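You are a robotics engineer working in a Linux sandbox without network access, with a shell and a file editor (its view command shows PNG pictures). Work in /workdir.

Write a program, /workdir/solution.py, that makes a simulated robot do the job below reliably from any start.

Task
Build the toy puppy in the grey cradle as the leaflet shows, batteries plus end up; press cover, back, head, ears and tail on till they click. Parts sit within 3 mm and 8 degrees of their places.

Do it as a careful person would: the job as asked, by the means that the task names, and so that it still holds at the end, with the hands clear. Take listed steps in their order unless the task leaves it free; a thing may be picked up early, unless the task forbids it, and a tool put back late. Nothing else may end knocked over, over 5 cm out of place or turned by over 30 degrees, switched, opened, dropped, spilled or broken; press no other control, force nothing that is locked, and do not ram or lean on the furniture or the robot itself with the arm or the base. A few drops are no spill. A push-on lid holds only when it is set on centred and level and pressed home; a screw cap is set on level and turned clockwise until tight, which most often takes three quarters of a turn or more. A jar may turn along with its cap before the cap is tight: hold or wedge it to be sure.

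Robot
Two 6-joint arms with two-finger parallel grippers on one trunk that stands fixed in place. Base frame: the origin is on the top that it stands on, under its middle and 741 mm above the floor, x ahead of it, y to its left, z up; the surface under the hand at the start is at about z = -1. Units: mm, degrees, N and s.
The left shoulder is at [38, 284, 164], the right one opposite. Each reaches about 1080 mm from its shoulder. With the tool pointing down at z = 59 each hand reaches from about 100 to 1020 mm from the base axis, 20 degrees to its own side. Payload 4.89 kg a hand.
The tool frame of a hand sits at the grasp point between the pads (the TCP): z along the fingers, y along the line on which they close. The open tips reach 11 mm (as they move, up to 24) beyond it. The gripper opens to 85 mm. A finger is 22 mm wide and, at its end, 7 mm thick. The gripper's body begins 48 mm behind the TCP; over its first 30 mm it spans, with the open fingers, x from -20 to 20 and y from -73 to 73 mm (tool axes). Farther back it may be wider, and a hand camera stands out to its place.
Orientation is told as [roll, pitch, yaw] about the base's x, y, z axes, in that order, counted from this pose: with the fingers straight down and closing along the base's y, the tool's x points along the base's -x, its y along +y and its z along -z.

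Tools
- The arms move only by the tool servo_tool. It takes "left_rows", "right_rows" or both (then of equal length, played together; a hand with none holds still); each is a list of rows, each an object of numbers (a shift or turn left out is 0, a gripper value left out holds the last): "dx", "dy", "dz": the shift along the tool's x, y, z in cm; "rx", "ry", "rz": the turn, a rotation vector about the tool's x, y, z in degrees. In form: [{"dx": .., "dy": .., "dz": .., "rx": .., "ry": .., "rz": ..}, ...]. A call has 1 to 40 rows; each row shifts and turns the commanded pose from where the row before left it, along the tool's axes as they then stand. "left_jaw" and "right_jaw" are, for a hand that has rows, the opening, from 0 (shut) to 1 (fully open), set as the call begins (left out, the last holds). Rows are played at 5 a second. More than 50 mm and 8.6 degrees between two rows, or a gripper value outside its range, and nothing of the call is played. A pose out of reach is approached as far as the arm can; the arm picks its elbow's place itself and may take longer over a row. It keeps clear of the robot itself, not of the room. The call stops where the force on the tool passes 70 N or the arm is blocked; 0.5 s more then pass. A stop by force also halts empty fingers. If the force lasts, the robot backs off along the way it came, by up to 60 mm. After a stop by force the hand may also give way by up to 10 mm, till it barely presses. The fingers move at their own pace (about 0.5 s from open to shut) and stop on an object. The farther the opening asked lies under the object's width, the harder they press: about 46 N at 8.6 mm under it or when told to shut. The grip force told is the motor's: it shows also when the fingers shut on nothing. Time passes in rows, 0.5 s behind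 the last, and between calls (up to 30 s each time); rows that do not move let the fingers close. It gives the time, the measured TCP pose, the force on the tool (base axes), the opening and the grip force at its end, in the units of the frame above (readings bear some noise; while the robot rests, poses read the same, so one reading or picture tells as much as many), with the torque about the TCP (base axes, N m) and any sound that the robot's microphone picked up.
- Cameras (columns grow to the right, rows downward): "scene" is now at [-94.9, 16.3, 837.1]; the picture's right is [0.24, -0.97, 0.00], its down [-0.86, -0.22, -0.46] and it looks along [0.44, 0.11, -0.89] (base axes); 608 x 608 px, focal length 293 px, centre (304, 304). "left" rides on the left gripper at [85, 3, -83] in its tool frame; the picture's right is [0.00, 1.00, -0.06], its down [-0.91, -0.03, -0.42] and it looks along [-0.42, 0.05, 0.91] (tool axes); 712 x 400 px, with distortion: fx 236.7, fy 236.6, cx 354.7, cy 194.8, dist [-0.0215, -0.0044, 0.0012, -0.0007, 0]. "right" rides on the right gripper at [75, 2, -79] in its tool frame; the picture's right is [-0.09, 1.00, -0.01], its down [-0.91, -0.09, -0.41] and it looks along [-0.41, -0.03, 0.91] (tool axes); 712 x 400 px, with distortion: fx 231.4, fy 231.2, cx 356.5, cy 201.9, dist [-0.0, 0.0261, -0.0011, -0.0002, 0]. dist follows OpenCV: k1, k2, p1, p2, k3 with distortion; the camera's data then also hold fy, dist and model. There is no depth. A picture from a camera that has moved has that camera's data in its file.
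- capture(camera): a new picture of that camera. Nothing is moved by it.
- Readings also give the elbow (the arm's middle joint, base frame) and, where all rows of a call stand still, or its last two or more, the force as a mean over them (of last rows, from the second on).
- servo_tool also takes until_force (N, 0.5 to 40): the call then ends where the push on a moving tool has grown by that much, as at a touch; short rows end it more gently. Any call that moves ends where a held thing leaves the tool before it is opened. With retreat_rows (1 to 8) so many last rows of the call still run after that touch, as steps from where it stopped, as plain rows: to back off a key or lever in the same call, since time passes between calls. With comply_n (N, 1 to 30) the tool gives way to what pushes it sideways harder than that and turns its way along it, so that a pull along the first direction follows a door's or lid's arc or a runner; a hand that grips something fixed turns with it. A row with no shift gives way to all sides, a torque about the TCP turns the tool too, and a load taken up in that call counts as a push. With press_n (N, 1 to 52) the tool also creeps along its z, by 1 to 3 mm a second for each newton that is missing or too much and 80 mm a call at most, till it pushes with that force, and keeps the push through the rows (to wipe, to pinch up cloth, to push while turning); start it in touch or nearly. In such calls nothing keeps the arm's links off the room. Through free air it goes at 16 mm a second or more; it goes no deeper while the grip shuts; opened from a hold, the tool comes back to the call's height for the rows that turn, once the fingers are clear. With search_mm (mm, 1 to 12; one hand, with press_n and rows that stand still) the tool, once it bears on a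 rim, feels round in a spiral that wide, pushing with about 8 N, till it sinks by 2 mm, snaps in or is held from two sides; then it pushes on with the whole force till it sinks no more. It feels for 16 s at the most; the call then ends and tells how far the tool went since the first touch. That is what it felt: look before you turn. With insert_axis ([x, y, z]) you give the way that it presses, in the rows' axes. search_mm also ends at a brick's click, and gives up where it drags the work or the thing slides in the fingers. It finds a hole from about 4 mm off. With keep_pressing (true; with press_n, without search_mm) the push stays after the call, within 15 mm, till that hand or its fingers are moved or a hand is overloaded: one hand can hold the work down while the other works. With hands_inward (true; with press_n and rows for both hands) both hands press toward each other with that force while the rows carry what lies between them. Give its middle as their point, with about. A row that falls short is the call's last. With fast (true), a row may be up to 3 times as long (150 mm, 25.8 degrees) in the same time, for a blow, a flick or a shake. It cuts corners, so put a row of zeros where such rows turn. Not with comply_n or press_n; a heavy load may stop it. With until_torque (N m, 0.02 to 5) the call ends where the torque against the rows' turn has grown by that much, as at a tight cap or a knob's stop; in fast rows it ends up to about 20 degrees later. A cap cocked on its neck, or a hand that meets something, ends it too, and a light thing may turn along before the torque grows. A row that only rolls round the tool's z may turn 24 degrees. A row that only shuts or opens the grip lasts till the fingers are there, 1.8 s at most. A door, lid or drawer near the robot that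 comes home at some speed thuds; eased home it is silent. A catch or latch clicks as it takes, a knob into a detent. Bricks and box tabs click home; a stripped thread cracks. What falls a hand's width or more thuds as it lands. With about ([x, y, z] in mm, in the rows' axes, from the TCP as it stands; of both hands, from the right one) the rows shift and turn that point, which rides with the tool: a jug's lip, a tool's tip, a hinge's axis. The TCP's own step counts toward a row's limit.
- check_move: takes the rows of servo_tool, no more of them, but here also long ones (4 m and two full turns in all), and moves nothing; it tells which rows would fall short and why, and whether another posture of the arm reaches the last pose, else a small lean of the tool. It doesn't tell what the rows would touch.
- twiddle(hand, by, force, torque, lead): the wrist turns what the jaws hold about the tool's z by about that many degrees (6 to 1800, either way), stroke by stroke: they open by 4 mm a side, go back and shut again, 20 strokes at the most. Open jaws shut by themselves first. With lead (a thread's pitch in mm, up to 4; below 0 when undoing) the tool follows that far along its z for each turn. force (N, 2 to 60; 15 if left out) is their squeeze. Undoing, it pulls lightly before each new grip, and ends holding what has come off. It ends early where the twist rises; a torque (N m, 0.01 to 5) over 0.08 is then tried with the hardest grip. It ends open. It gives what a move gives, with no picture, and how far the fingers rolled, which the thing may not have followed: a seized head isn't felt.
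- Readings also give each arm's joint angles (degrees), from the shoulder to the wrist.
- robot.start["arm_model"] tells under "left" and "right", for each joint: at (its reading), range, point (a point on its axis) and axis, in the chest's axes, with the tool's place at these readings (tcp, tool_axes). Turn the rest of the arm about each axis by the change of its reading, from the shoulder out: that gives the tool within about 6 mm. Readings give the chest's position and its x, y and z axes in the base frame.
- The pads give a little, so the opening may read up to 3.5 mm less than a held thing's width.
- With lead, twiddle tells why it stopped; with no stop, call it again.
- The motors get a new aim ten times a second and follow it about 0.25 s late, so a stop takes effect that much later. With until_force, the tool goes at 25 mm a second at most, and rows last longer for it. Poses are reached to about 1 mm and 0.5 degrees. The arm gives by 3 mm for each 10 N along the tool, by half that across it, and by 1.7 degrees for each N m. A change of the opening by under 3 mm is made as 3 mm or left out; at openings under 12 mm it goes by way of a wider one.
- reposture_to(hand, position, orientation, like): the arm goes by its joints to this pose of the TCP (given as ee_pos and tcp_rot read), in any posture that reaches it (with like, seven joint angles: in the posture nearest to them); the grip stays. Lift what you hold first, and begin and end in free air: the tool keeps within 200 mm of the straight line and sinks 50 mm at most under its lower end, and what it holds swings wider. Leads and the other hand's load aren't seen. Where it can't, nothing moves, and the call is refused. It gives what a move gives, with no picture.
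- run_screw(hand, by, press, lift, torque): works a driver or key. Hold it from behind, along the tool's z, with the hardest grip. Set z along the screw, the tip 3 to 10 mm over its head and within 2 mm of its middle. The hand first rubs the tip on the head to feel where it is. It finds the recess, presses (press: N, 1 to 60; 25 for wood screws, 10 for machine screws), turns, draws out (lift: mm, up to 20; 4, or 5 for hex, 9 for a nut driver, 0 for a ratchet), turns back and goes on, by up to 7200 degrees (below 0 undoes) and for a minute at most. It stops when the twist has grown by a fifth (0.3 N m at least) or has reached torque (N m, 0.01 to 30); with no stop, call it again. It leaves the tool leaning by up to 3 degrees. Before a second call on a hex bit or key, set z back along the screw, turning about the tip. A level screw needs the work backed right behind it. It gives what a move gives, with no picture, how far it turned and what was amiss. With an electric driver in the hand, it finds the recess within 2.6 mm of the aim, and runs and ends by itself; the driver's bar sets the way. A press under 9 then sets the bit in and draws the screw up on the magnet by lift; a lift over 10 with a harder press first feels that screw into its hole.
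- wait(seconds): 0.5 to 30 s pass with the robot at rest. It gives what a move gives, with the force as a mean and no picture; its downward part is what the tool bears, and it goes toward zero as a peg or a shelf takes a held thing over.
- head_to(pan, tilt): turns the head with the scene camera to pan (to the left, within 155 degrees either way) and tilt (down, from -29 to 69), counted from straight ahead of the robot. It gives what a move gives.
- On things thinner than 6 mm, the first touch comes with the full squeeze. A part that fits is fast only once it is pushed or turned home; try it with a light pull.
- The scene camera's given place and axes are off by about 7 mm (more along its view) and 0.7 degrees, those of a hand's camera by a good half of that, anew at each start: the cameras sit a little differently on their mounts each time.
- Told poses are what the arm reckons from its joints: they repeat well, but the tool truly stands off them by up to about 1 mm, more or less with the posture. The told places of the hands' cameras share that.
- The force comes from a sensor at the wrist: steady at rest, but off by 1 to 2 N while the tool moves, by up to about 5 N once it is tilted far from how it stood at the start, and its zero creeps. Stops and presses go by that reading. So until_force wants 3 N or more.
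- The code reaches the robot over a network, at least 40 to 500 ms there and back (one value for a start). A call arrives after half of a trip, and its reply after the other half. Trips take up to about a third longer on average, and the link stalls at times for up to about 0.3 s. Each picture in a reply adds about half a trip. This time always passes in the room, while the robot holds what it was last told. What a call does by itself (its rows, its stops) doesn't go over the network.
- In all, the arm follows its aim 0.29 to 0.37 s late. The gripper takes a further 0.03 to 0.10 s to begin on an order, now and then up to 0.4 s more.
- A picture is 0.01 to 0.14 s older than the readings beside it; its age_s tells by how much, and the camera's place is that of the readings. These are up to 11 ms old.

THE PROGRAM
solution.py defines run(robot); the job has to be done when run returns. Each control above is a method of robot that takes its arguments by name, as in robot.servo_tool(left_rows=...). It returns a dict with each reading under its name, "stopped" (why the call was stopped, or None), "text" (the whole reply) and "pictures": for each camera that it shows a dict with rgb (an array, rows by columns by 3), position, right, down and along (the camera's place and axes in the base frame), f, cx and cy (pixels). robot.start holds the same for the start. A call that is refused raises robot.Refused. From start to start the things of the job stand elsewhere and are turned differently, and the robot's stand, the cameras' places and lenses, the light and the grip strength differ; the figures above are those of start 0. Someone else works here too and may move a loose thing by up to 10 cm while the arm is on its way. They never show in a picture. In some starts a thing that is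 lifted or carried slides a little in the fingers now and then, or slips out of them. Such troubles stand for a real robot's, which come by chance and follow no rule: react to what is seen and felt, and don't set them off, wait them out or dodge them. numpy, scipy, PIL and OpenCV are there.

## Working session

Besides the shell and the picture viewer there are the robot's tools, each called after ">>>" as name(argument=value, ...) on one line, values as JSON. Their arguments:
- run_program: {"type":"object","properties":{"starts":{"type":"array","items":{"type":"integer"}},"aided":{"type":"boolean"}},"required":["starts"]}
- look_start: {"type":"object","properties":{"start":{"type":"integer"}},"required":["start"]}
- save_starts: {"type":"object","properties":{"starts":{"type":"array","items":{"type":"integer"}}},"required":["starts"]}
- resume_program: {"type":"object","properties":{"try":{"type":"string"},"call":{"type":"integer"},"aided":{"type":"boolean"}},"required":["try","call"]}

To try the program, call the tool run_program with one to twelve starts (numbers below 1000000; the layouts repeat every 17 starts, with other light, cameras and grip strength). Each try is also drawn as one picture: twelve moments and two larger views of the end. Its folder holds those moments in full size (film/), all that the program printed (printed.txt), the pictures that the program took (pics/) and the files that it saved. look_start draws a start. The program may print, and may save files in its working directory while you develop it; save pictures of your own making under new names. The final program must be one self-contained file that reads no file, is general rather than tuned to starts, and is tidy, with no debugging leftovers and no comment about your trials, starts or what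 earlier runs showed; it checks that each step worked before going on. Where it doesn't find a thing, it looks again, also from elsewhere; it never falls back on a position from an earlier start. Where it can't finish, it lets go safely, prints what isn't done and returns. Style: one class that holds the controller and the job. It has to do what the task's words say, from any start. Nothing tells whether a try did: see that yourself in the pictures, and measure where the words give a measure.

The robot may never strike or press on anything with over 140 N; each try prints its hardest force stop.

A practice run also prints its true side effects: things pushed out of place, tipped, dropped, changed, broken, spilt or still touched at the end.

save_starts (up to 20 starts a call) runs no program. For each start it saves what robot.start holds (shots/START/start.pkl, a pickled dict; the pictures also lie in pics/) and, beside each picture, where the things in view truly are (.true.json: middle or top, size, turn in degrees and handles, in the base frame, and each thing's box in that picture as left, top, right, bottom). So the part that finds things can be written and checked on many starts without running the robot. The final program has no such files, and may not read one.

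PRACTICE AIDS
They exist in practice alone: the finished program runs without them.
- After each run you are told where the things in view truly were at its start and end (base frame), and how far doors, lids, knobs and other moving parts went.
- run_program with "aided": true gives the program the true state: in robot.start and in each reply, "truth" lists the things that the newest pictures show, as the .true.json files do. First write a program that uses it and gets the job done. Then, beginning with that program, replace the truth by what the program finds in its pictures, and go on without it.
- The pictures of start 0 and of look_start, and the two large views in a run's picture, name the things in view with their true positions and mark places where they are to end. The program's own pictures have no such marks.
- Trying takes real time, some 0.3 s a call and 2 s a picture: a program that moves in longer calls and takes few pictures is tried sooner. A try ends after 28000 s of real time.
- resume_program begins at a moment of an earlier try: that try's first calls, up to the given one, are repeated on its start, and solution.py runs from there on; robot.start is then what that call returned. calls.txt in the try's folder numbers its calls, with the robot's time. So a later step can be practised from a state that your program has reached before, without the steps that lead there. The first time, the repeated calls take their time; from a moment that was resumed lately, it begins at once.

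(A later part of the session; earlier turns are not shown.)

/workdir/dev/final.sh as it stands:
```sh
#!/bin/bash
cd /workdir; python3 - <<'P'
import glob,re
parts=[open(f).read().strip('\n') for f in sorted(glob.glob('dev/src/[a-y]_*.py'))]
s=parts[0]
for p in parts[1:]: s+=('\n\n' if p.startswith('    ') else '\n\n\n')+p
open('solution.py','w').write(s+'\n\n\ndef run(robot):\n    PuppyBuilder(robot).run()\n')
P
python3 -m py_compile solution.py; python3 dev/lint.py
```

```bash
cd /workdir && bash dev/final.sh && wc solution.py && sed -n 1,700p solution.py
```

```text
unused globals ['run']
unused methods ['__init__']
unread attrs set()
long [] blank False
  1963  12410 100892 solution.py
"""Builds the toy puppy in its cradle.

Every part has a small mesh model. The hand cameras are calibrated on the cradle and on
the fingers; parts are found by matching the models' colours and edges in the pictures.
Each part is looked at again before it is gripped, measured in the fingers, lined up with
its seat, put in by feel and checked by camera before the next one is fetched.
Lengths are in mm, angles in degrees, poses are 4 x 4 matrices.
"""
import itertools
from collections import Counter
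from contextlib import suppress
from types import SimpleNamespace as Record

import cv2
import numpy as np
from numpy.linalg import inv, norm
from scipy.spatial import KDTree
from scipy.spatial.distance import cdist
from scipy.spatial.transform import Rotation


# ---------------------------------------------------------------------------- geometry

def shift(x=0.0, y=0.0, z=0.0):
    pose = np.eye(4)
    pose[:3, 3] = x, y, z
    return pose


def turn(x=0.0, y=0.0, z=0.0):
    """The turn by a rotation vector."""
    pose = np.eye(4)
    pose[:3, :3] = cv2.Rodrigues(np.radians([x, y, z]))[0]
    return pose


def twist(six):
    return shift(*six[:3]) @ turn(*six[3:6])


def about(pivot, six):
    """The motion that shifts and turns along and about the axes of a pivot."""
    return pivot @ twist(six) @ inv(pivot)


def nudged(pose, six):
    """A pose shifted along the outer axes and turned about its own origin."""
    return shift(*pose[:3, 3]) @ twist(six) @ attitude(pose)


def attitude(pose):
    return shift(*-pose[:3, 3]) @ pose


def rotation_vector(pose):
    return Rotation.from_matrix(pose[:3, :3]).as_rotvec(degrees=True)


def carry(pose, points):
    return np.asarray(points) @ pose[:3, :3].T + pose[:3, 3]


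def unit(vectors):
    return vectors / (norm(vectors, axis=-1, keepdims=True) + 1e-12)


def wrap(angle):
    return (angle + 180) % 360 - 180


def heading(pose):
    return np.degrees(np.arctan2(pose[1, 0], pose[0, 0]))


def swing(start, end):
    """The rotation vector of the shortest turn from one direction to another."""
    axis = np.cross(start, end)
    angle = np.degrees(np.arctan2(norm(axis), np.dot(start, end)))
    return angle * (unit(axis) if norm(axis) > 1e-9 else np.array([1.0, 0.0, 0.0]))


# ------------------------------------------------------------------------------ meshes

def loft(rings, colours, ends=(True, True)):
    """A solid through rings of corners: its corners, triangles and their colours."""
    rings = np.array(rings, float)
    count, size = rings.shape[:2]
    colours = colours.split() if ' ' in colours else [colours] * (count - 1)
    corners, faces, paints = list(rings.reshape(-1, 3)), [], []
    around = [(i, (i + 1) % size) for i in range(size)]
    for ring, (i, j) in itertools.product(range(count - 1), around):
        a, b = ring * size + i, ring * size + j
        faces += [(a, b, b + size), (a, b + size, a + size)]
        paints += [colours[ring]] * 2
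    for ring, closed in zip((0, count - 1), ends):
        if closed:
            first, middle = ring * size, len(corners)
            corners.append(rings[ring].mean(0))
            faces += [(first + i, first + j, middle)[::1 if ring else -1] for i, j in around]
            paints += [colours[-1 if ring else 0]] * size
    return np.array(corners), np.array(faces), paints


def rectangle(x0, x1, y0, y1, z):
    return [(x0, y0, z), (x1, y0, z), (x1, y1, z), (x0, y1, z)]


def rounded(a, b, radius, z, steps=5):
    signs = (1, 1), (-1, 1), (-1, -1), (1, -1)
    return [(sx * (a - radius) + radius * np.cos(t), sy * (b - radius) + radius * np.sin(t), z)
            for quarter, (sx, sy) in enumerate(signs)
            for t in (quarter + np.linspace(0, 1, steps)) * np.pi / 2]


def oval(a, b, z, x=0.0, y=0.0, power=2.0, steps=20):
    t = np.arange(steps) * 2 * np.pi / steps
    r = (abs(np.cos(t)) ** power + abs(np.sin(t)) ** power) ** (-1 / power)
    return np.c_[x + a * r * np.cos(t), y + b * r * np.sin(t), np.full(steps, z)]


def placed(pose, solid):
    corners, faces, paints = solid
    return carry(pose, corners), faces, paints


def paired(*solids):
    """The solids and their copies half a turn round."""
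    return list(solids) + [placed(turn(z=180), solid) for solid in solids]


def box(x0, x1, y0, y1, z0, z1, colour):
    return loft([rectangle(x0, x1, y0, y1, z) for z in (z0, z1)], colour)


def spindle(profile, colours, x=0.0, y=0.0, steps=20, ends=(True, True)):
    return loft([oval(r, r, z, x, y, steps=steps) for r, z in profile], colours, ends)


def slab(profile, ys, colours):
    """A profile in x and z, drawn out along y."""
    return placed(turn(x=90), loft([[(p[0], p[1], -y) for p in profile] for y in ys[::-1]], colours))


def disc(x, z, radius, y0, y1, colour, steps=16):
    return slab(oval(radius, radius, 0, x, z, steps=steps), (y0, y1), colour)


def peg(x, y, a, b, z0, z1, chamfer, lead):
    return loft([rectangle(x - a + e, x + a - e, y - b + e, y + b - e, z)
                 for e, z in ((0, z0), (0, z1 - lead), (chamfer, z1))], 'tan')


def bead(x, y, z):
    return spindle([(5 * np.cos(t), z + 5 * np.sin(t)) for t in np.linspace(-1.3, 1.3, 5)],
                   'black', x, y, 10)


def cradle_solids():
    def guide(inner, outer):
        return loft([rectangle(inner + e, outer, -12, 12, z)
                     for e, z in ((0, RAIL), (0, 51), (3, 55))], 'white')
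    return [box(-104.1, 104.1, -56.1, 56.1, -7, 0, 'grey'),
            box(-95.4, 95.4, -15.5, 15.5, 0, RAIL, 'grey'),
            *paired(guide(85.4, 94.5), placed(turn(z=90), guide(29.4, 36.5)),
                    box(-13.7, 13.7, 15.5, 36.4, 0, RAIL, 'grey'))]


def belly_solids():
    def rim(a, b, radius):
        notch = (6.8, 29.9), (4.4, 25.8), (4.39, 17.4), (-4.39, 17.4), (-4.4, 25.8), (-6.8, 29.9)
        plain = rounded(a, b, radius, 29.9)
        half = plain[:5] + [(x + dx, b, z) for x in (52, -52) for dx, z in notch] + plain[5:10]
        return np.vstack([half, np.array(half) * [-1, -1, 1]])
    outer, inner = rim(85, 29, 12.3), rim(81.9, 25.9, 9.2)
    return [loft([outer * [1, 1, 0], outer, inner, inner * [1, 1, 0] + [0, 0, 3]], 'cream'),
            box(-73.9, -52.1, -18.8, 18.8, 3, 37.7, 'black'),
            *[spindle([(7.7, 37.7), (7.7, 37.75)], 'black', -63, y) for y in (8.6, -8.6)],
            *paired(spindle([(5, 3), (5, 37), (2.6, 41.3)], 'cream', 16.5, steps=12),
                    box(19, 31, 23.2, 25.6, 3, 35.9, 'cream'),
                    box(-31, -19, 23.2, 25.6, 3, 35.9, 'cream'),
                    box(79.1, 81.6, -8, 8, 3, 35.9, 'cream'))]


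def gearbox_solids():
    bosses = ((-49.5, 39.8), (-45.5, 63.8), (2.5, 71.8), (21.5, 69.8), (43.5, 59.8), (50, 35.9),
              (35.5, 13.9), (16.5, 8))
    casing = ((7.8, 7.4), (38.5, 14.1), (45.4, 23.4), (50.4, 44.2), (49.7, 56.9), (37.5, 64.7),
              (29.7, 71.2), (-1.2, 75.4), (-8.1, 72), (-36, 69), (-42.5, 69.7), (-50.8, 59.6),
              (-47.5, 35.9), (7, 36))
    wheels = ((23.6, 39.9, 25.3, -11.9, 0), (23.6, 39.9, 18.3, -14.9, 0), (-18.5, 56.2, 14.7, -12.9, 0),
              (-41.6, 48.1, 6.9, -14.1, 0), (32.8, 30.2, 13, 0, 12.3), (-34.5, 49.9, 11.4, 0, 12.7))
    return [slab(casing, (-9.5, 9.5), 'orange'),
            *[disc(x, z, 4.2, -12.8, 12.8, 'orange', 8) for x, z in bosses],
            *[disc(*wheel, 'orange') for wheel in wheels],
            box(-46.5, 8, -13.2, 13.2, 0, 36.4, 'orange'),
            box(-22.5, -8.5, -13.5, 12.7, 73.7, 78.7, 'orange'),
            box(18.9, 27.6, 9.5, 22.2, 50.9, 63.9, 'orange'),
            box(8, 18.5, 9.5, 21, 52.3, 64.5, 'metal'),
            box(-11.6, 6.8, 9.5, 15.6, 66.4, 69.4, 'pink'),
            disc(-3.4, 59.7, 7.9, 9.5, 19.4, 'pink', 12),
            disc(23.6, 39.9, 6.4, -17.7, 0, 'green', 12)]


def battery_solids():
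    return [spindle([(7.1, z) for z in (0, 35.3, 46.7, 48.3)], 'green yellow metal'),
            spindle([(2.6, 48.3), (2.6, 50)], 'metal', steps=12)]


def cover_solids():
    outside = [rounded(11.5, 20, 3.4, z) for z in (0, 19)]
    return [loft([rounded(8, 16.5, 0.3, z) for z in (16, 0)] + outside, 'grey')]


def leg_solids(inward):
    """A leg whose hip pin points along +y (inward 1) or -y (inward -1)."""
    hip = spindle([(13, -6), (15, -4), (15, 4), (13, 6)], 'tan', 0, HIP, 24)
    paw = (16.8, 10.9, 0), (17.1, 11.5, 3), (17, 11.2, 8), (14.7, 9.3, 12.5), (11.8, 7, 14.8)
    return [placed(turn(x=90), hip),
            loft([rounded(a, 5.5, 2, z, 2) for a, z in ((9.4, 14.8), (11.9, 52))], 'tan', (True, False)),
            disc(0, HIP, 4, *sorted((6 * inward, 10.3 * inward)), 'tan', 12),
            disc(0, HIP, 6.8, *sorted((10.3 * inward, 12.2 * inward)), 'tan'),
            loft([oval(a, b, z, 4.9, power=3, steps=24) for a, b, z in paw], 'cream')]


def back_solids():
    profile = (0, 0), (0, 45.2), (1.8, 53), (4.5, 57.5), (7.3, 60.5), (12.2, 62)
    return [loft([rounded(85 - e, 29, 11.6 - e / 2, z) * np.array([1, 1 - e / 29, 1])
                  for e, z in profile], 'tan'),
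            peg(55, 0, 7, 7, 62, 84, 2, 3), peg(-60, 0, 4, 4, 62, 70, 1.2, 2),
            *[disc(x, z, r, -29.1 - r / 100, 29.1 + r / 100, 'brown', 20)
              for x, z, r in ((-8, 26, 13), (-24, 33, 8), (22, 15, 6))]]


def tail_solids():
    rings = (9.4, 0, 0), (8.4, -0.3, 12), (6.8, -2.4, 25), (6.2, -6.5, 35), (4.2, -11.2, 43), (2, -14, 47)
    return [loft([oval(r, r, z, x) for r, x, z in rings], 'brown brown brown cream cream')]


def collar_solids():
    profile = (10.5, 0), (17, 0), (17, 10), (10.5, 10), (10.5, 0), (11, 0)
    return [spindle(profile, 'red', steps=28, ends=(False, False))]


def head_solids():
    skull = ((19, 19.4, 0), (25.3, 24.6, 7), (27.4, 26.6, 15), (27.4, 27.1, 23), (27.1, 27, 31),
             (24.8, 25.9, 39), (20.4, 23.2, 44.9))
    snout = (16.3, 11.8, 24), (14.9, 11.4, 38), (12.6, 9.2, 45.1)
    return [loft([oval(a, b, z, power=3, steps=28) for a, b, z in skull], 'tan'),
            *[peg(-3, y, 2.5, 4, 44.9, 51.8, 1, 1.7) for y in (13, -13)],
            placed(turn(z=90) @ turn(x=90),
                   loft([oval(a, b, x, 0, 14.8, power=3) for a, b, x in snout], 'cream')),
            bead(46.3, 0, 19.7), bead(24.1, 10.5, 32.6), bead(24.1, -10.5, 32.6)]


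def ear_solids():
    rings = (6.5, 9.3, 0), (6.5, 10.4, 8), (5.7, 9.6, 16), (4.3, 6.4, 24), (2.5, 2.9, 30)
    return [loft([oval(a, b, z, power=3.2, steps=24) for a, b, z in rings], 'brown')]


RAIL = 40.9
HIP = 61.8
SOLIDS = {
    'cradle': cradle_solids(), 'belly': belly_solids(), 'gearbox': gearbox_solids(),
    'battery': battery_solids(), 'cover': cover_solids(), 'left leg': leg_solids(-1),
    'right leg': leg_solids(1), 'back': back_solids(), 'tail': tail_solids(),
    'collar': collar_solids(), 'head': head_solids(), 'ear': ear_solids()}


def make_mesh(solids, scale=1.0):
    """Joins solids into a mesh with its edges and a cloud of points on its surface."""
    firsts = np.cumsum([0] + [len(solid[0]) for solid in solids])
    corners = scale * np.vstack([solid[0] for solid in solids])
    faces = np.vstack([solid[1] + first for solid, first in zip(solids, firsts)])
    paints = np.array([paint for solid in solids for paint in solid[2]])
    a, b, c = corners[faces].transpose(1, 0, 2)
    normals = np.cross(b - a, c - a)
    areas = np.cumsum(norm(normals, axis=1)) / 2
    normals = unit(normals)
    owner = {(face[i - 1], face[i]): n for n, face in enumerate(faces.tolist()) for i in range(3)}
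    edges = np.array([(i, j, n, owner[j, i]) for (i, j), n in owner.items()
                      if i < j and (j, i) in owner])
    flatness = (normals[edges[:, 2]] * normals[edges[:, 3]]).sum(1)
    sharp = (flatness < 0.8) | (paints[edges[:, 2]] != paints[edges[:, 3]])
    kept = sharp | (flatness < 0.99999)
    count = int(np.clip(areas[-1] / 20, 300, 2500))
    under = np.searchsorted(areas, (np.arange(count) + 0.5) / count * areas[-1])
    weights = np.random.default_rng(0).dirichlet([1, 1, 1], count)
    return Record(corners=corners, faces=faces, normals=normals, paints=paints,
                  offsets=(normals * a).sum(1), edges=edges[kept], sharp=sharp[kept],
                  cloud=np.einsum('ij,ijk->ik', weights, corners[faces[under]]), under=under,
                  middle=(corners.min(0) + corners.max(0)) / 2, half=np.ptp(corners, axis=0) / 2)


def make_meshes(scale):
    """The kit's meshes, each with its bulk: the points that a hand has to keep clear of."""
    meshes = {name: make_mesh(solids, scale) for name, solids in SOLIDS.items()}
    block = make_mesh([box(-46.5, 45, -17.7, 22.2, 0, 75, 'orange')], scale)
    for name, mesh in meshes.items():
        mesh.bulk = np.vstack([mesh.cloud, block.cloud if name == 'gearbox' else mesh.corners])
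    return meshes


def standing(mesh, rest):
    """The pose at which a mesh in the given attitude stands on the origin."""
    return shift(*-carry(rest, mesh.middle)[:2], -carry(rest, mesh.bulk)[:, 2].min()) @ rest


def copy_at(thing, pose):
    return Record(kind=thing.kind, mesh=thing.mesh, pose=pose)


def middle_of(thing):
    return carry(thing.pose, thing.mesh.middle)


# ------------------------------------------------------------------- arms and grippers

HANDS = {'left': 1, 'right': -1}
DOWN = turn(y=180).round()


def other(hand):
    return 'left' if hand == 'right' else 'right'


def tip_reach(opening):
    """How far the fingertips stand out beyond the TCP."""
    return np.sqrt(57.15 ** 2 - (opening / 2 - 6) ** 2) - 32.97


def finger_solids(opening):
    """The fingertips as the hand's camera sees them."""
    pad = [(-11.1, -37.2), (11.1, -37.2), (11.1, -4.6), (9.7, -1.2), (6.3, 0.2),
           (-6.3, 0.2), (-9.7, -1.2), (-11.1, -4.6)]
    back = [rectangle(-6.1, 6.1, 6.7, y, z) for y, z in ((14.1, -34), (14, -9.5), (11.8, -5.1))]
    place = shift(0, opening / 2, tip_reach(opening))
    return paired(placed(place, slab(pad, (0.2, 1.6, 6.7), 'grey black')),
                  placed(place, loft(back, 'black', (False, True))))


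def gripper_solids(opening):
    """A hull round all of the gripper that can hide something from its camera."""
    y, z = opening / 2, tip_reach(opening)
    links = [rectangle(-21, 21, 10, 75, -60), rectangle(-21, 21, y - 1, y + 30, z - 45),
             rectangle(-18, 18, y - 1, y + 26, z - 35), rectangle(-8, 8, y + 4, y + 16, z - 33),
             rectangle(-8, 8, y + 4, y + 15, z - 4)]
    return [box(-22, 22, -45, 45, -80, -48, 'black'),
            *paired(box(-11.5, 11.5, y - 0.5, y + 7.5, z - 38, z + 0.3, 'black'), loft(links, 'black'))]


def hand_boxes(opening, closed):
    """Middles and half sizes of boxes round a hand that closes from one opening to another."""
    inner, outer, low, high = closed / 2, opening / 2, tip_reach(opening), tip_reach(closed)
    spans = [(-11, 11, inner, outer + 7, low - 37, high), (-6.5, 6.5, inner, outer + 12.5, low - 37, high - 4.5),
< truncated lines 360-410 >
...bs(roll), 150 * (0.94 - abs(z @ axle)))
    lift = np.arctan2(out, rise) - np.arctan2(392 * np.sin(bend), 425 + 392 * np.cos(bend))
    elbow = base + 425 * (along * np.sin(lift) + up * np.cos(lift))
    shoulder = base + 138 * axle
    trunk = spheres((base - 164 * up, base, 70), (base, shoulder, 70), (shoulder, elbow + 138 * axle, 70))
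    wrist = spheres((inner, outer, 76), (outer, tcp - 130 * z, 76), (tcp - 100 * z, tcp - 50 * z, 48),
                    (*carry(tool, [(0, 50, -50), (0, -50, -50)]), 45),
                    (*carry(tool, [(0, 45, 0), (0, -45, 0)]), 34),
                    (*carry(tool, [(85, 0, -83), (85, 0, -93)]), 30))
    forearm = spheres((elbow, inner - 134 * axle, 65), (inner - 134 * axle, inner, 65))
    body = np.vstack([trunk, forearm, wrist])
    return Record(body=body, trunk=trunk, limb=np.vstack([forearm, wrist[:4]]),
                  pan=np.degrees(pan), winding=np.degrees(pan) + side * roll,
                  gap=min(sphere_gap(wrist, trunk), sphere_gap(body, MAST), 2 * spare))


def load_gap(hand, tool, mesh, pose, beside):
    """How far a part held at a pose in the tool's frame is from both shoulders and the mast."""
    arms = posture(hand, tool), posture(other(hand), beside)
    load = np.insert(carry(tool @ pose, mesh.bulk[::20]), 3, 20, axis=1)
    return sphere_gap(load, np.vstack([MAST] + [arm.trunk for arm in arms if arm]))


def swung_to(hand, tool, x, y):
    """The tool over another point of the table, with the wrist rolled as before."""
    moved = shift(x, y, tool[2, 3]) @ attitude(tool)
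    before, after = posture(hand, tool), posture(hand, moved)
    return nudged(moved, (0, 0, 0, 0, 0, after.pan - before.pan)) if before else moved


def lean_and_yaw(tool):
    lean = swing((0, 0, -1), tool[:3, 2])
    return lean, heading(turn(*-lean) @ tool @ DOWN)


def leg_of_path(hand, start, goal, stride):
    """Poses from start to goal that keep off the arm's own base and within the wrist's range."""
    (lean0, yaw0), (lean1, yaw1) = lean_and_yaw(start), lean_and_yaw(goal)
    first, last = posture(hand, start), posture(hand, goal)
    wound = last.winding - first.winding if first and last else 0
    spin = wound + wrap(yaw1 - yaw0 - wound)
    base = np.array([60, 420 * HANDS[hand]])
    line = np.linspace(start[:3, 3], goal[:3, 3], 61)
    radii = norm(line[:, :2] - base, axis=1)
    least = np.minimum(np.linspace(radii[0], radii[-1], 61), 340)
    line[:, :2] = base + (line[:, :2] - base) * np.maximum(1, least / radii)[:, None]
    length = 60 * norm(np.diff(line, axis=0), axis=1).max()
    angle = np.hypot(norm(lean1 - lean0), spin) + 0.3 * norm(lean1 - lean0)
    count = int(np.ceil(max(1, length / stride, angle / 8)))
    return [shift(*(np.interp(60 * t, range(61), line[:, i]) for i in range(3)))
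            @ turn(*(lean0 + t * (lean1 - lean0))) @ turn(z=yaw0 + t * spin) @ DOWN
            for t in np.arange(1, count + 1) / count]


def path_through(hand, stations, stride):
    return [pose for start, goal in itertools.pairwise(stations) for pose in leg_of_path(hand, start, goal, stride)]


def rows_along(start, poses):
    steps = [inv(a) @ b for a, b in zip([start] + poses, poses)]
    return [dict(zip(('dx', 'dy', 'dz', 'rx', 'ry', 'rz'),
                     map(float, [*step[:3, 3] / 10, *rotation_vector(step)]))) for step in steps]


# ------------------------------------------------------------------- models in pictures

def camera_pose(picture):
    left, _, right = np.linalg.svd(np.c_[picture['right'], picture['down'], picture['along']])
    pose = shift(*picture['position'])
    pose[:3, :3] = left @ right
    return pose


def project(view, points):
    """The pixels of points given in the camera's frame."""
    depth = np.maximum(points[..., 2], 1)
    x, y = points[..., 0] / depth, points[..., 1] / depth
    k1, k2, p1, p2 = view.distortion[:4]
    r2 = np.minimum(x * x + y * y, 4)
    gain = 1 + k1 * r2 + k2 * r2 * r2
    return view.centre + view.focal * np.stack([x * gain + 2 * p1 * x * y + p2 * (r2 + 2 * x * x),
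                                                y * gain + p1 * (r2 + 2 * y * y) + 2 * p2 * x * y], -1)


def in_frame(view, points, pixels):
    height, width = view.image.shape[:2]
    return ((points[..., 2] > 20) & (norm(points[..., :2], axis=-1) < 1.7 * points[..., 2])
            & (pixels > 4).all(-1) & (pixels < [width - 5, height - 5]).all(-1))


def read(image, pixels, method=cv2.INTER_LINEAR):
    """The image at a two-dimensional array of pixels."""
    return cv2.remap(image, pixels.astype(np.float32), None, method, borderMode=cv2.BORDER_REPLICATE)


def facing(mesh, seen):
    """The triangles that face a camera which sees the mesh at the given pose."""
    triangles = carry(seen, mesh.corners)[mesh.faces[mesh.normals @ inv(seen)[:3, 3] > mesh.offsets]]
    return triangles[(triangles[:, :, 2] > 5).all(1)]


def ray_depths(triangles, rays):
    """The depth at which each ray (x / z, y / z) first meets a triangle."""
    flat = triangles[:, :, :2] / triangles[:, :, 2:]
    if len(rays):
        triangles = triangles[(flat.max(1) > rays.min(0)).all(1) & (flat.min(1) < rays.max(0)).all(1)]
    triangles = triangles[abs(np.linalg.det(triangles)) > 1e-6]
    rays = np.c_[rays, np.ones(len(rays))].astype(np.float32)
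    a, b, c = rays @ inv(triangles).astype(np.float32).transpose(2, 1, 0)
    return 1 / np.where((a >= 0) & (b >= 0) & (c >= 0), a + b + c, 0).max(1, initial=1e-9)


def unhidden(view, points, others, across=0.0):
    """Which points of the camera's frame the gripper and the others don't hide (None: all)."""
    if others is None:
        return np.ones(len(points), bool)
    triangles = np.vstack([facing(view.gripper, inv(view.mount))]
                          + [facing(thing.mesh, inv(view.pose) @ thing.pose) for thing in others])
    rays = points[:, :2] / points[:, 2:]
    depths = ray_depths(triangles, np.vstack([rays + across, rays - across]))
    return depths.reshape(2, -1).min(0) > points[:, 2] - 4


def outline(view, mesh, seen, others=(), spacing=3.0):
    """Points along the contours and creases of a mesh that show in the view."""
    front = mesh.normals @ inv(seen)[:3, 3] > mesh.offsets
    one, two = front[mesh.edges[:, 2]], front[mesh.edges[:, 3]]
    shown = (one != two) | (one & mesh.sharp)
    edges = np.where(one[:, None], mesh.edges, mesh.edges[:, [1, 0, 3, 2]])[shown]
    corners = carry(seen, mesh.corners)
    a, b = corners[edges[:, 0]], corners[edges[:, 1]]
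    lengths = np.minimum(norm(project(view, a) - project(view, b), axis=1), 500)
    ends = np.cumsum(lengths)
    count = int(np.clip(ends[-1] / spacing, 60, 900))
    stations = (np.arange(count) + 0.5) / count * ends[-1]
    on = np.searchsorted(ends, stations)
    a, b, t = a[on], b[on], (1 - (ends[on] - stations) / (lengths[on] + 1e-9))[:, None]
    near, far = t * np.maximum(a[:, 2:], 1), (1 - t) * np.maximum(b[:, 2:], 1)
    points = a + (b - a) * near / (near + far)
    pixels = project(view, points)
    normals = unit(project(view, points + 0.05 * unit(b - a)) - pixels)[:, ::-1] * [-1, 1]
    kept = np.flatnonzero(in_frame(view, points, pixels))
    rays = points[kept, :2] / points[kept, 2:] + 0.3 * normals[kept] / view.focal
    kept = kept[ray_depths(facing(mesh, seen), rays) > points[kept, 2] - 1.5]
    kept = kept[unhidden(view, points[kept], others, 2 * normals[kept] / view.focal)]
    return Record(points=carry(inv(seen), points[kept]), pixels=pixels[kept], normals=normals[kept],
                  contour=(one != two)[shown][on[kept]], paints=mesh.paints[edges[on[kept], 2]])


def edge_candidates(view, line, reach):
    """Offsets and qualities of the three best picture edges across each outline point."""
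    steps = np.arange(-reach - 1, reach + 1.01, 0.5)
    across = line.pixels[:, None] + steps[:, None] * line.normals[:, None]
    along = line.normals[:, None, ::-1] * [1, -1]
    profile = sum(read(view.image, across + i * along, cv2.INTER_CUBIC) for i in (-1, 0, 1)) / 3
    change = profile[:, 2:] - profile[:, :-2]
    strength = np.sqrt(change.mean(2) ** 2 + 4.5 * change.var(2))
    before, here, after = strength[:, :-2], strength[:, 1:-1], strength[:, 2:]
    peaks = np.where((here > before) & (here >= after), here, 0)
    offsets = steps[2:-2] + 0.25 * (before - after) / np.minimum(before - 2 * here + after, -1e-6)
    best = np.argsort(-peaks, axis=1)[:, :3]
    offsets, peaks = np.take_along_axis(offsets, best, 1), np.take_along_axis(peaks, best, 1)
    quality = peaks ** 2 / (peaks ** 2 + 16) * np.minimum(1, 2 * peaks / (peaks[:, :1] + 1e-6))
    return np.where(peaks > 0, offsets, 99), quality


def fit_edges(items, seen, spread, reaches=(6, 3, 2)):
    """Finds the numbers x that bring the meshes' outlines onto the pictures' edges.

    items lists (view, mesh, things in the way); seen(x) gives each item's pose in its camera's
    frame; spread tells how far from zero each number is likely to be, or holds it with 0.
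    """
    spread = np.array(spread, float)
    free, x = np.flatnonzero(spread), np.zeros(len(spread))
    prior = np.diag(spread[free] ** -2)
    for reach in reaches:
        lines = {i: outline(view, mesh, pose, others)
                 for i, ((view, mesh, others), pose) in enumerate(zip(items, seen(x)))}
        lines = {i: line for i, line in lines.items() if len(line.points) > 3}
        if not lines:
            return Record(x=x, weights=np.zeros(1), items=np.zeros(1))

        def offsets(x):
            poses = seen(x)
            return np.concatenate([
                ((project(items[i][0], carry(poses[i], line.points)) - line.pixels) * line.normals).sum(1)
                for i, line in lines.items()])

        found, quality = np.hstack([edge_candidates(items[i][0], line, reach) for i, line in lines.items()])
        slopes = np.stack([offsets(x + 0.01 * np.eye(len(x))[i]) / 0.01 for i in free], 1)
        change = np.zeros(len(free))
        for _ in range(8):
            misses = found - (slopes @ change)[:, None]
            weights = quality / (1 + (misses / (0.5 * reach - 0.35)) ** 2) ** 2
            misses, weights = misses[np.arange(len(misses)), weights.argmax(1)], weights.max(1)
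            normal = slopes.T @ (slopes * weights[:, None]) + prior
            change += np.linalg.solve(normal, slopes.T @ (weights * misses) - prior @ (x[free] + change))
        x[free] += change
    return Record(x=x, weights=weights, items=np.repeat(list(lines), [len(line.points) for line in lines.values()]))


def mount_by_fingers(view):
    """Where the camera sits on its hand, judged by how it sees the fingertips."""
    items = [(view, make_mesh(finger_solids(view.opening)), None)]
    fits = []
    for across, down in itertools.product((0, -4, 4, -8, 8), (0, -5, 5)):
        mount = shift(down, across, down) @ view.mount
        fit = fit_edges(items, lambda x: [inv(nudged(mount, x))], [4, 4, 4, 0, 0, 0], (9, 6, 4, 3, 2))
        fits.append((fit.weights.mean(), nudged(mount, fit.x)))
    return max(fits, key=lambda fit: fit[0])[1]


# ------------------------------------------------------------------ cradle, trays, leaflet

CELL = 3.0
RIM = 12.6
TABLE = np.stack(np.meshgrid(np.arange(0, 660, CELL), np.arange(-720, 720, CELL), [0.0], indexing='ij'),
                 -1)[:, :, 0]


def clearance_map(points):
    """How far each cell of TABLE is from the nearest point, seen from above."""
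    borders = [np.arange(count + 1) - 0.5 for count in TABLE.shape[:2]]
    taken = np.histogram2d(*(points[:, :2] - TABLE[0, 0, :2]).T / CELL, borders)[0]
    return CELL * cv2.distanceTransform(np.uint8(taken == 0), cv2.DIST_L2, 5)


def read_map(values, points):
    return read(values, (points - TABLE[0, 0])[..., 1::-1] / CELL)


def edge_map(views, height):
    """Edges seen on a level above the table, as doubled directions on the cells of TABLE."""
    total, cover = 0, 0.3
    for view in views:
        points = carry(inv(view.pose) @ shift(z=height), TABLE)
        pixels = project(view, points)
        shown = in_frame(view, points, pixels)
        shown[shown] = unhidden(view, points[shown], ())
        shown = cv2.erode(shown.astype(np.float32), np.ones((5, 5)))[..., None]
        gx, gy = np.gradient(cv2.GaussianBlur(np.log(read(view.image, pixels) + 12), (0, 0), 0.8), axis=(0, 1))
        doubled = np.stack([(gx * gx - gy * gy).mean(2), (2 * gx * gy).mean(2)], -1)
        total = total + shown * doubled / (norm(doubled, axis=2, keepdims=True) + 0.03 ** 2)
        cover = cover + shown
    return cv2.GaussianBlur((total / cover).astype(np.float32), (0, 0), 1)


def outline_votes(edges, corners, yaw):
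    """How well a chain of lines, turned by yaw, lies on the edges when put at each cell."""
    corners = carry(turn(z=yaw), corners)[:, :2] / CELL
    half = int(abs(corners).max()) + 2
    kernel = np.zeros((2 * half + 1, 2 * half + 1, 2), np.float32)
    for a, b in zip(corners, corners[1:]):
        dx, dy = unit(b - a)
        cells = np.linspace(a, b, int(2 * norm(b - a))).round().astype(int) + half
        np.add.at(kernel, tuple(cells.T), (dy * dy - dx * dx, -2 * dx * dy))
    kernel /= norm(kernel, axis=2).sum()
    return sum(cv2.filter2D(edges[..., i], -1, kernel[..., i], borderType=cv2.BORDER_CONSTANT) for i in (0, 1))


def frame_of(a, b):
    corners = rectangle(-a, a, -b, b, 0)
    return corners + corners[:1]


def best_cell(votes, allowed=True):
    cell = np.unravel_index(np.argmax(np.where(allowed, votes, -9)), votes.shape)
    return votes[cell], TABLE[cell]


def find_cradle(views):
    """The cradle's pose (x toward the robot's left), its scale and how well it matches."""
    guesses = []
    for height in (-5, 5, 15):
        plate, rail = edge_map(views, height), edge_map(views, height + RAIL)
        for yaw, scale in itertools.product(range(60, 121, 4), (0.94, 1.0, 1.06)):
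            vote, place = best_cell(outline_votes(plate, frame_of(104 * scale, 56 * scale), yaw)
                                    + 0.6 * outline_votes(rail, frame_of(95 * scale, 15.5 * scale), yaw),
                                    abs(TABLE[..., 1]) < 330)
            guesses.append((vote, shift(*place[:2], height) @ turn(z=yaw), scale))
    mesh, fits = make_mesh(SOLIDS['cradle']), []
    for _, pose, scale in sorted(guesses, key=lambda guess: -guess[0])[:4]:
        fit = fit_edges([(view, mesh, ()) for view in views],
                        lambda x: [inv(view.pose) @ nudged(pose, x) @ stretch(scale + x[6] / 100) for view in views],
                        [10, 10, 10, 0, 0, 4, 3], (6, 5, 4, 3, 3))
        fits.append((nudged(pose, fit.x), scale + fit.x[6] / 100, fit.weights.mean()))
    return max(fits, key=lambda fit: fit[2])


def stretch(x, y=None, z=None):
    return np.diag([x, y or x, z or x, 1.0])


def find_trays(views, cradle):
    """The two trays beside the cradle, each with its pose and half sizes."""
    rim = cradle[2, 3] + 6
```

```bash
cd /workdir && cat dev/src/m_robot.py
```

```text
# ------------------------------------------------------------------ the controller and job

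CERTAIN, CONVINCING, PLAUSIBLE = 1.7, 1.0, 0.75  # matches of model and pictures
ATTEMPTS = 16
ARM_ERROR = np.array([0.6, 0.6, 0.6, 0.1, 0.1, 0.1])
PLAY = np.array([0.7, 0.7, 0.3, 0.3, 0.2, 1.5])  # of the puppy in its cradle
SLIPS = [(slid, 0, slid, 0, swung, 0) for swung in sorted(range(-56, 57, 8), key=abs)
         for slid in (0, 3.5, -3.5, 7, -7)] + [(0, 0, 0, rolled, 0, 0) for rolled in (8, -8, 16, -16)]


def rest_pose(hand):
    return shift(400, 560 * HANDS[hand], 360) @ DOWN


def stow_poses(hand):
    """The way to a posture that turns an arm's shoulder away from the table."""
    side = HANDS[hand]
    return [shift(x, y * side, z) @ turn(z=yaw * side) @ DOWN for x, y, z, yaw in (
        (300, 300, 600, -20), (130, 220, 620, -45), (20, 220, 620, -70), (-80, 270, 620, -90))]


def viewpoint(point, distance, azimuth, elevation, low=10):
    """The tool pose whose camera has the point that many degrees off its axis, away from the fingers."""
    eye = shift(*point) @ turn(z=azimuth) @ turn(y=elevation) @ shift(-distance)
    return shift(*eye[:3, 3]) @ turn(z=azimuth) @ turn(y=elevation - 65 - low) @ DOWN @ shift(-80, 0, 81)


def favourite(fits, lead):
    """The first of the fits, unless another one matches better by the given factor."""
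    return max(fits, key=lambda fit: fit.match * (lead if fit is fits[0] else 1))


def agree(first, second):
    """Whether two fits have come to much the same pose."""
    gap = inv(first.pose) @ second.pose
    return norm(gap[:3, 3]) + norm(rotation_vector(gap)) < 7


def distinct(fits):
    """The fits, best first, without those that only repeat a better one."""
    kept = []
    for fit in sorted(fits, key=lambda fit: -fit.match):
        if not any(agree(better, fit) for better in kept):
            kept.append(fit)
    return kept


class PuppyBuilder:
    """Drives both arms and builds the puppy. A step that cannot be done raises RuntimeError."""

    def __init__(self, robot):
        self.robot = robot
        self.readings = robot.start
        self.aim = {hand: self.tool(hand) for hand in HANDS}
        self.told_mount = {hand: inv(self.tool(hand)) @ camera_pose(robot.start['pictures'][hand])
                           for hand in HANDS}
        self.mount = dict(self.told_mount)
        self.focal = {hand: robot.start['pictures'][hand]['f'] for hand in HANDS}
        self.cast = dict.fromkeys(HANDS, 0)
        self.open_gripper = make_mesh(gripper_solids(76))
        self.stowed = None
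        self.held = None
        self.cradle = None
        self.scale = 1.0
        self.meshes = {}
        self.table = 0.0
        self.trays = []
        self.furniture = np.zeros((0, 3))
        self.keep_out = MAST
        self.loose = []
        self.built = []
        self.snapped = False
        self.tare = np.zeros(3)
        self.spot = np.zeros(3)
        self.failed_grips = []
        self.failed_places = []
        self.bearings = itertools.cycle((0, 0, 25, -25))

    # ---- moving

    def tool(self, hand):
        roll, pitch, yaw = self.readings[hand + '_tcp_rot']
        return shift(*self.readings[hand + '_ee_pos']) @ turn(z=yaw) @ turn(y=pitch) @ turn(x=roll) @ DOWN

    def opening(self, hand):
        return float(np.clip(self.readings[hand + '_grip_width'], 0, 85))

    def holding(self, hand):
        return self.held is not None and self.held.hand == hand

    def force(self, hand):
        return np.array(self.readings.get(hand + '_mean force', self.readings[hand + '_contact_force']))

    def play(self, hand, poses, opening=None, **options):
        """Moves a hand through the poses; tells whether it got to the last one unstopped."""
        if opening is not None:
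            options[hand + '_jaw'] = float(np.clip(opening / 85, 0, 1))
        start = self.aim[hand]
        rows = rows_along(start, poses)
        for first in range(0, len(rows), 40):
            self.readings = self.robot.servo_tool(**{hand + '_rows': rows[first:first + 40]}, **options)
            self.snapped |= any(sound in str(self.readings.get('heard')) for sound in ('snap', 'click'))
            if self.readings['stopped']:
                break
        tool, stopped = self.tool(hand), self.readings['stopped']
        arrived = not stopped and norm((tool - poses[-1])[:3, 3]) < 8 + 0.35 * norm(self.force(hand))
        if stopped and "row's line" in stopped:
            way = unit((poses[-1] - [start, *poses][-2])[:3, 3])
            self.aim[hand] = shift(*way * (way @ (tool - poses[-1])[:3, 3])) @ poses[-1]
        elif arrived and 'press_n' not in options and norm(self.force(hand)) > 5:
            self.aim[hand] = poses[-1]
        else:
            self.aim[hand] = tool
        if self.held and (self.opening(self.held.hand) < self.held.hold.width / 2 or 'held thing' in (stopped or '')):
            self.note_slip()
        return arrived

    def note_slip(self):
        """Finds out whether the fingers still pinch a part that has slipped, and breaks off the step."""
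        held, self.readings = self.held, self.robot.wait(seconds=1)
        self.spot = carry(self.tool(held.hand) @ held.pose, held.part.mesh.middle)
        held.hold.width = self.opening(held.hand)
        if held.hold.width < 1:
            self.held = None
        raise RuntimeError('it slipped in the fingers' if self.held else 'it slipped out of the fingers')

    def move(self, hand, goal, stride=20, opening=None, **options):
        """Moves a hand straight to a pose, after the other hand has left if it would be in the way."""
        if self.arm_gap(hand, goal) < min(0, self.arm_gap(hand, goal, rest_pose(other(hand))) - 1):
            self.retire(other(hand))
        return self.play(hand, leg_of_path(hand, self.aim[hand], goal, stride), opening, **options)

    def things(self, without=None):
        return [thing for thing in [self.cradle, *self.built, *self.loose] if thing and thing is not without]

    def obstacles(self, without=None):
        return np.vstack([self.furniture] + [tray.rim for tray in self.trays]
                         + [carry(thing.pose, thing.mesh.bulk) for thing in self.things(without)])

    def room(self, tool, boxes, obstacles):
        """How far boxes round the hand are from the table and the obstacles."""
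        return min(box_gap(tool, boxes, obstacles), box_bottom(tool, boxes) - self.floor(tool[:3, 3]) + 0.5)

    def own_boxes(self, hand):
        """Boxes round a hand, however far it is opened, or round the hand and what it holds."""
        if not self.holding(hand):
            return hand_boxes(85, 0)
        middles, halves = hand_boxes(self.opening(hand), self.opening(hand))
        corners = carry(self.held.pose, self.held.part.mesh.corners)
        return (np.vstack([middles, (corners.min(0) + corners.max(0)) / 2]),
                np.vstack([halves, np.ptp(corners, axis=0) / 2]))

    def arm_gap(self, hand, tool, beside=None):
        """How far an arm is from touching anything while the other hand is at the pose beside."""
        arm = posture(hand, tool)
        if not arm:
            return -np.inf
        neighbour = posture(other(hand), self.aim[other(hand)] if beside is None else beside)
        return min(arm.gap, sphere_gap(arm.body, neighbour.body) if neighbour else np.inf,
                   sphere_gap(arm.limb, self.keep_out), (arm.limb[:, 2] - arm.limb[:, 3]).min() - self.table - 55,
                   (FENCE - abs(arm.body[:, :2]) - arm.body[:, 3:]).min())

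    def load_room(self, hand, tool):
        """How far what a hand holds is from the robot."""
        if not self.holding(hand):
            return np.inf
        return load_gap(hand, tool, self.held.part.mesh, self.held.pose, self.aim[other(hand)])

    def passable(self, hand, path):
        """Whether the arm can follow a path, and what it holds comes no nearer the robot than it has to."""
        gaps = [self.load_room(hand, tool) for tool in [self.aim[hand], *path]]
        return (min(gaps) >= min(0, gaps[0] - 2, gaps[-1] - 2)
                and all(self.arm_gap(hand, tool) > 0 for tool in path[2:]))

    def route(self, hand, goal):
        """A free path to a pose: up as little as needed, across, if need be by the table's middle, and down."""
        start, boxes, obstacles = self.aim[hand], self.own_boxes(hand), self.obstacles()[::2]
        low, high = sorted((start[2, 3], goal[2, 3]))
        for drift, level, lean, detour in itertools.product((0, 25, 50, 80) if self.held else (0,),
                                                            np.arange(low, high + 260, 20), (1, 0), (False, True)):
            over = [shift(*pose[:2, 3], max(level, pose[2, 3])) @ turn(*(lean - 1) * lean_and_yaw(pose)[0])
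                    @ attitude(pose) for pose in (shift(drift) @ start, goal)]
            if detour:
                over[1:1] = [swung_to(hand, pose, 370, 200 * HANDS[hand]) for pose in over]
            rise = path_through(hand, [start, over[0]], 10) if drift else []
            if (all(self.room(pose, boxes, obstacles) > 18 for pose in over + path_through(hand, over, 20))
                    and all(self.room(pose, boxes, obstacles) > 6 for pose in rise)):
                path = path_through(hand, [start, over[0], *over, over[-1], goal], 20 if drift else 40)
                if self.passable(hand, path):
                    return path
        return None

    def travel(self, hand, goal, opening=None):
        """Takes a hand through free air to a pose; tells whether it arrived."""
        path = self.route(hand, goal)
        return path is not None and self.play(hand, path, opening)

    def go(self, hand, goal, opening=None):
        if not self.travel(hand, goal, opening):
            raise RuntimeError(f'the {hand} hand did not get to its place')

    def lift(self, hand, **options):
        """Raises a hand clear of everything; tells whether nothing held it back."""
        goal = self.clear_above(self.aim[hand], self.own_boxes(hand))
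        return goal is self.aim[hand] or self.move(hand, goal, 10, **options)

    def back_off(self, hand):
        """Moves a hemmed-in hand straight to where its arm has the most room; tells whether it got there."""
        start, boxes, obstacles = self.aim[hand], self.own_boxes(hand), self.obstacles()[::2]
        ways = [unit(np.array(way, float)) for way in itertools.product((-1, 0, 1), (-1, 0, 1), (0, 1)) if any(way)]
        paths = [[shift(*way * length) @ start for length in range(15, 151, 15)] for way in ways]
        paths = [path for path in paths if all(self.room(tool, boxes, obstacles) > 15 for tool in path)]
        gaps = [sum(min(self.arm_gap(hand, tool), self.load_room(hand, tool), 40) for tool in path)
                for path in paths]
        return bool(paths) and self.play(hand, paths[np.argmax(gaps)], until_force=10)

    def retire(self, hand):
        """Takes a hand to its own side: high up if it is empty, low if it holds something."""
        goal = rest_pose(hand)
        if self.holding(hand):
            goal = self.clear_above(shift(340, 170 * HANDS[hand], 60) @ DOWN, self.own_boxes(hand))
        return (norm((self.aim[hand] - goal)[:3, 3]) < 20 or self.travel(hand, goal)
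                or self.back_off(hand) and self.travel(hand, goal))

    def make_way(self, hand, stow=False):
        """Makes a hand ready for work and takes the other one out of its way."""
        idle = other(hand)
        if self.stowed and not (self.stowed == idle and stow):
            self.retire(other(self.stowed))
            self.follow(self.stowed, stow_poses(self.stowed)[::-1] + [rest_pose(self.stowed)])
            self.stowed = None
        if not self.stowed:
            if not self.retire(idle) or stow:
                self.retire(hand)
                self.retire(idle)
            if stow:
                self.stowed = idle
                self.follow(idle, [rest_pose(idle)] + stow_poses(idle))

    def follow(self, hand, stations):
        """Moves a hand along the stations, from the nearest one on."""
        nearest = np.argmin([norm((pose - self.aim[hand])[:3, 3]) for pose in stations])
        self.play(hand, path_through(hand, [self.aim[hand]] + stations[nearest:], 30))

    # ---- looking

    def look(self, hand):
        """A new picture from a hand's camera, with all that is needed to measure in it."""
        picture = self.robot.capture(camera=hand)['pictures'][hand]
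        tool = camera_pose(picture) @ inv(self.told_mount[hand])
        image = cv2.GaussianBlur(picture['rgb'].astype(np.float32), (0, 0), 0.6)
        return Record(hand=hand, tool=tool, mount=self.mount[hand], pose=tool @ self.mount[hand],
                      image=image, tones=tones_of(image) - self.cast[hand],
                      focal=np.array([picture['f'], picture.get('fy', picture['f'])]),
                      centre=np.array([picture['cx'], picture['cy']]),
                      distortion=np.array(picture.get('dist', np.zeros(5))),
                      opening=self.opening(hand), gripper=make_mesh(gripper_solids(self.opening(hand))))

    def look_at(self, hand, point, distance, azimuth, elevation):
        """A picture of a point from about that side, or None if the hand cannot get there."""
        obstacles = self.obstacles()
        for farther, round_by in itertools.product((0, 40, 90), (0, 20, -20, 40, -40, 60, -60)):
            pose = viewpoint(point, distance + farther, azimuth + round_by, elevation)
            if (self.arm_gap(hand, pose) > 15 and self.room(pose, self.own_boxes(hand), obstacles) > 20
                    and self.travel(hand, pose, None if self.held else 76)):
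                return self.look(hand)
        return None

    def remount(self, views):
        for view in views:
            view.mount = self.mount[view.hand]
            view.pose = view.tool @ view.mount

    def overview(self, ahead, aside):
        """Pictures of the whole table from both hands."""
        for hand in sorted(HANDS, key=lambda hand: -HANDS[hand] * self.aim[hand][1, 3]):
            self.move(hand, shift(z=max(0, 350 - self.aim[hand][2, 3])) @ self.aim[hand], 40, 76)
            self.move(hand, viewpoint((ahead, aside * HANDS[hand], 0), 440, 0, 80, 5), 40)
        return [self.look(hand) for hand in HANDS]

    def find_furniture(self):
        """Finds cradle, trays and leaflet, and calibrates the cameras on the way."""
        close_ups = (215, -85, 60), (215, 0, 50), (210, 0, 90), (210, 85, 75)
        for ahead, aside in ((320, 250), (280, 200), (370, 290)):
            wide = self.overview(ahead, aside)
            self.mount = {view.hand: mount_by_fingers(view) for view in wide}
            self.remount(wide)
            pose, scale, _ = find_cradle(wide)
            self.furniture = find_leaflet(wide, pose)
            views = list(wide)
            for hand, side in HANDS.items():
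                self.make_way(hand)
                views += [self.look_at(hand, carry(pose, (0, 0, 30)), distance, azimuth * side, elevation)
                          for distance, azimuth, elevation in close_ups]
            if self.calibrate([view for view in views if view], pose, scale):
                self.table = self.cradle.pose[2, 3] - 7
                self.trays = find_trays(wide, self.cradle.pose)
                self.furniture = find_leaflet(wide, self.cradle.pose)
                puppy = spheres((*carry(self.cradle.pose, [(-60, 0, 135), (55, 0, 175)]), 35))
                self.keep_out = np.vstack([puppy, np.insert(self.furniture[::2], 3, 0, axis=1)])
                return
        raise RuntimeError('the cradle was not found')

    def calibrate(self, views, pose, scale):
        """Finds the cradle's pose, the toy's size and the cameras' mounts and colour casts."""
        cradle = make_mesh(SOLIDS['cradle'])
        items = [(view, cradle, ()) for view in views]
        items += [(view, make_mesh(finger_solids(view.opening)), None) for view in views[:2]]
        first = {'left': 7, 'right': 13}

        def seen(x):
            mounts = {hand: inv(nudged(self.mount[hand], x[i:i + 6])) for hand, i in first.items()}
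            whole = nudged(pose, x) @ stretch(scale + x[6] / 100)
            return [mounts[view.hand] @ shift(*slack) @ (inv(view.tool) @ whole if mesh is cradle else np.eye(4))
                    for (view, mesh, _), slack in zip(items, x[19:].reshape(-1, 3))]

        spread = [8, 8, 8, 0.05, 0.05, 3, 4] + [2, 2, 2, 0.5, 0.5, 0.5] * 2 + [0.15] * 3 * len(views) + [0.3] * 6
        fit = fit_edges(items, seen, spread, (14, 10, 7, 5, 3, 2, 2))
        if fit.weights.mean() < 0.35:
            return False
        self.mount = {hand: nudged(self.mount[hand], fit.x[i:i + 6]) for hand, i in first.items()}
        self.remount(views)
        self.scale = scale + fit.x[6] / 100
        self.meshes = make_meshes(self.scale)
        self.cradle = Record(kind='cradle', mesh=self.meshes['cradle'], pose=nudged(pose, fit.x))
        for hand in HANDS:
            tones = [surface_tones(view, self.cradle.mesh, (), inv(view.pose) @ self.cradle.pose)[0]
                     for view in views if view.hand == hand]
            self.cast[hand] = np.float32(np.median(np.vstack(tones), 0) - CRADLE_TONE)
        return True

    def look_round(self, point, zoom=1.2):
        """Pictures of the neighbourhood of a point from above and from three sides."""
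        hand = 'left' if point[1] > self.cradle.pose[1, 3] / 2 else 'right'
        self.make_way(hand)
        distance = np.clip(zoom * self.focal[hand], 210 * zoom, 300 * zoom)
        bearing = next(self.bearings)
        views = [self.look_at(hand, point, distance, (azimuth + bearing) * HANDS[hand], elevation)
                 for azimuth, elevation in ((110, 62), (0, 90), (-10, 62), (-120, 62))]
        return [view for view in views if view]
```

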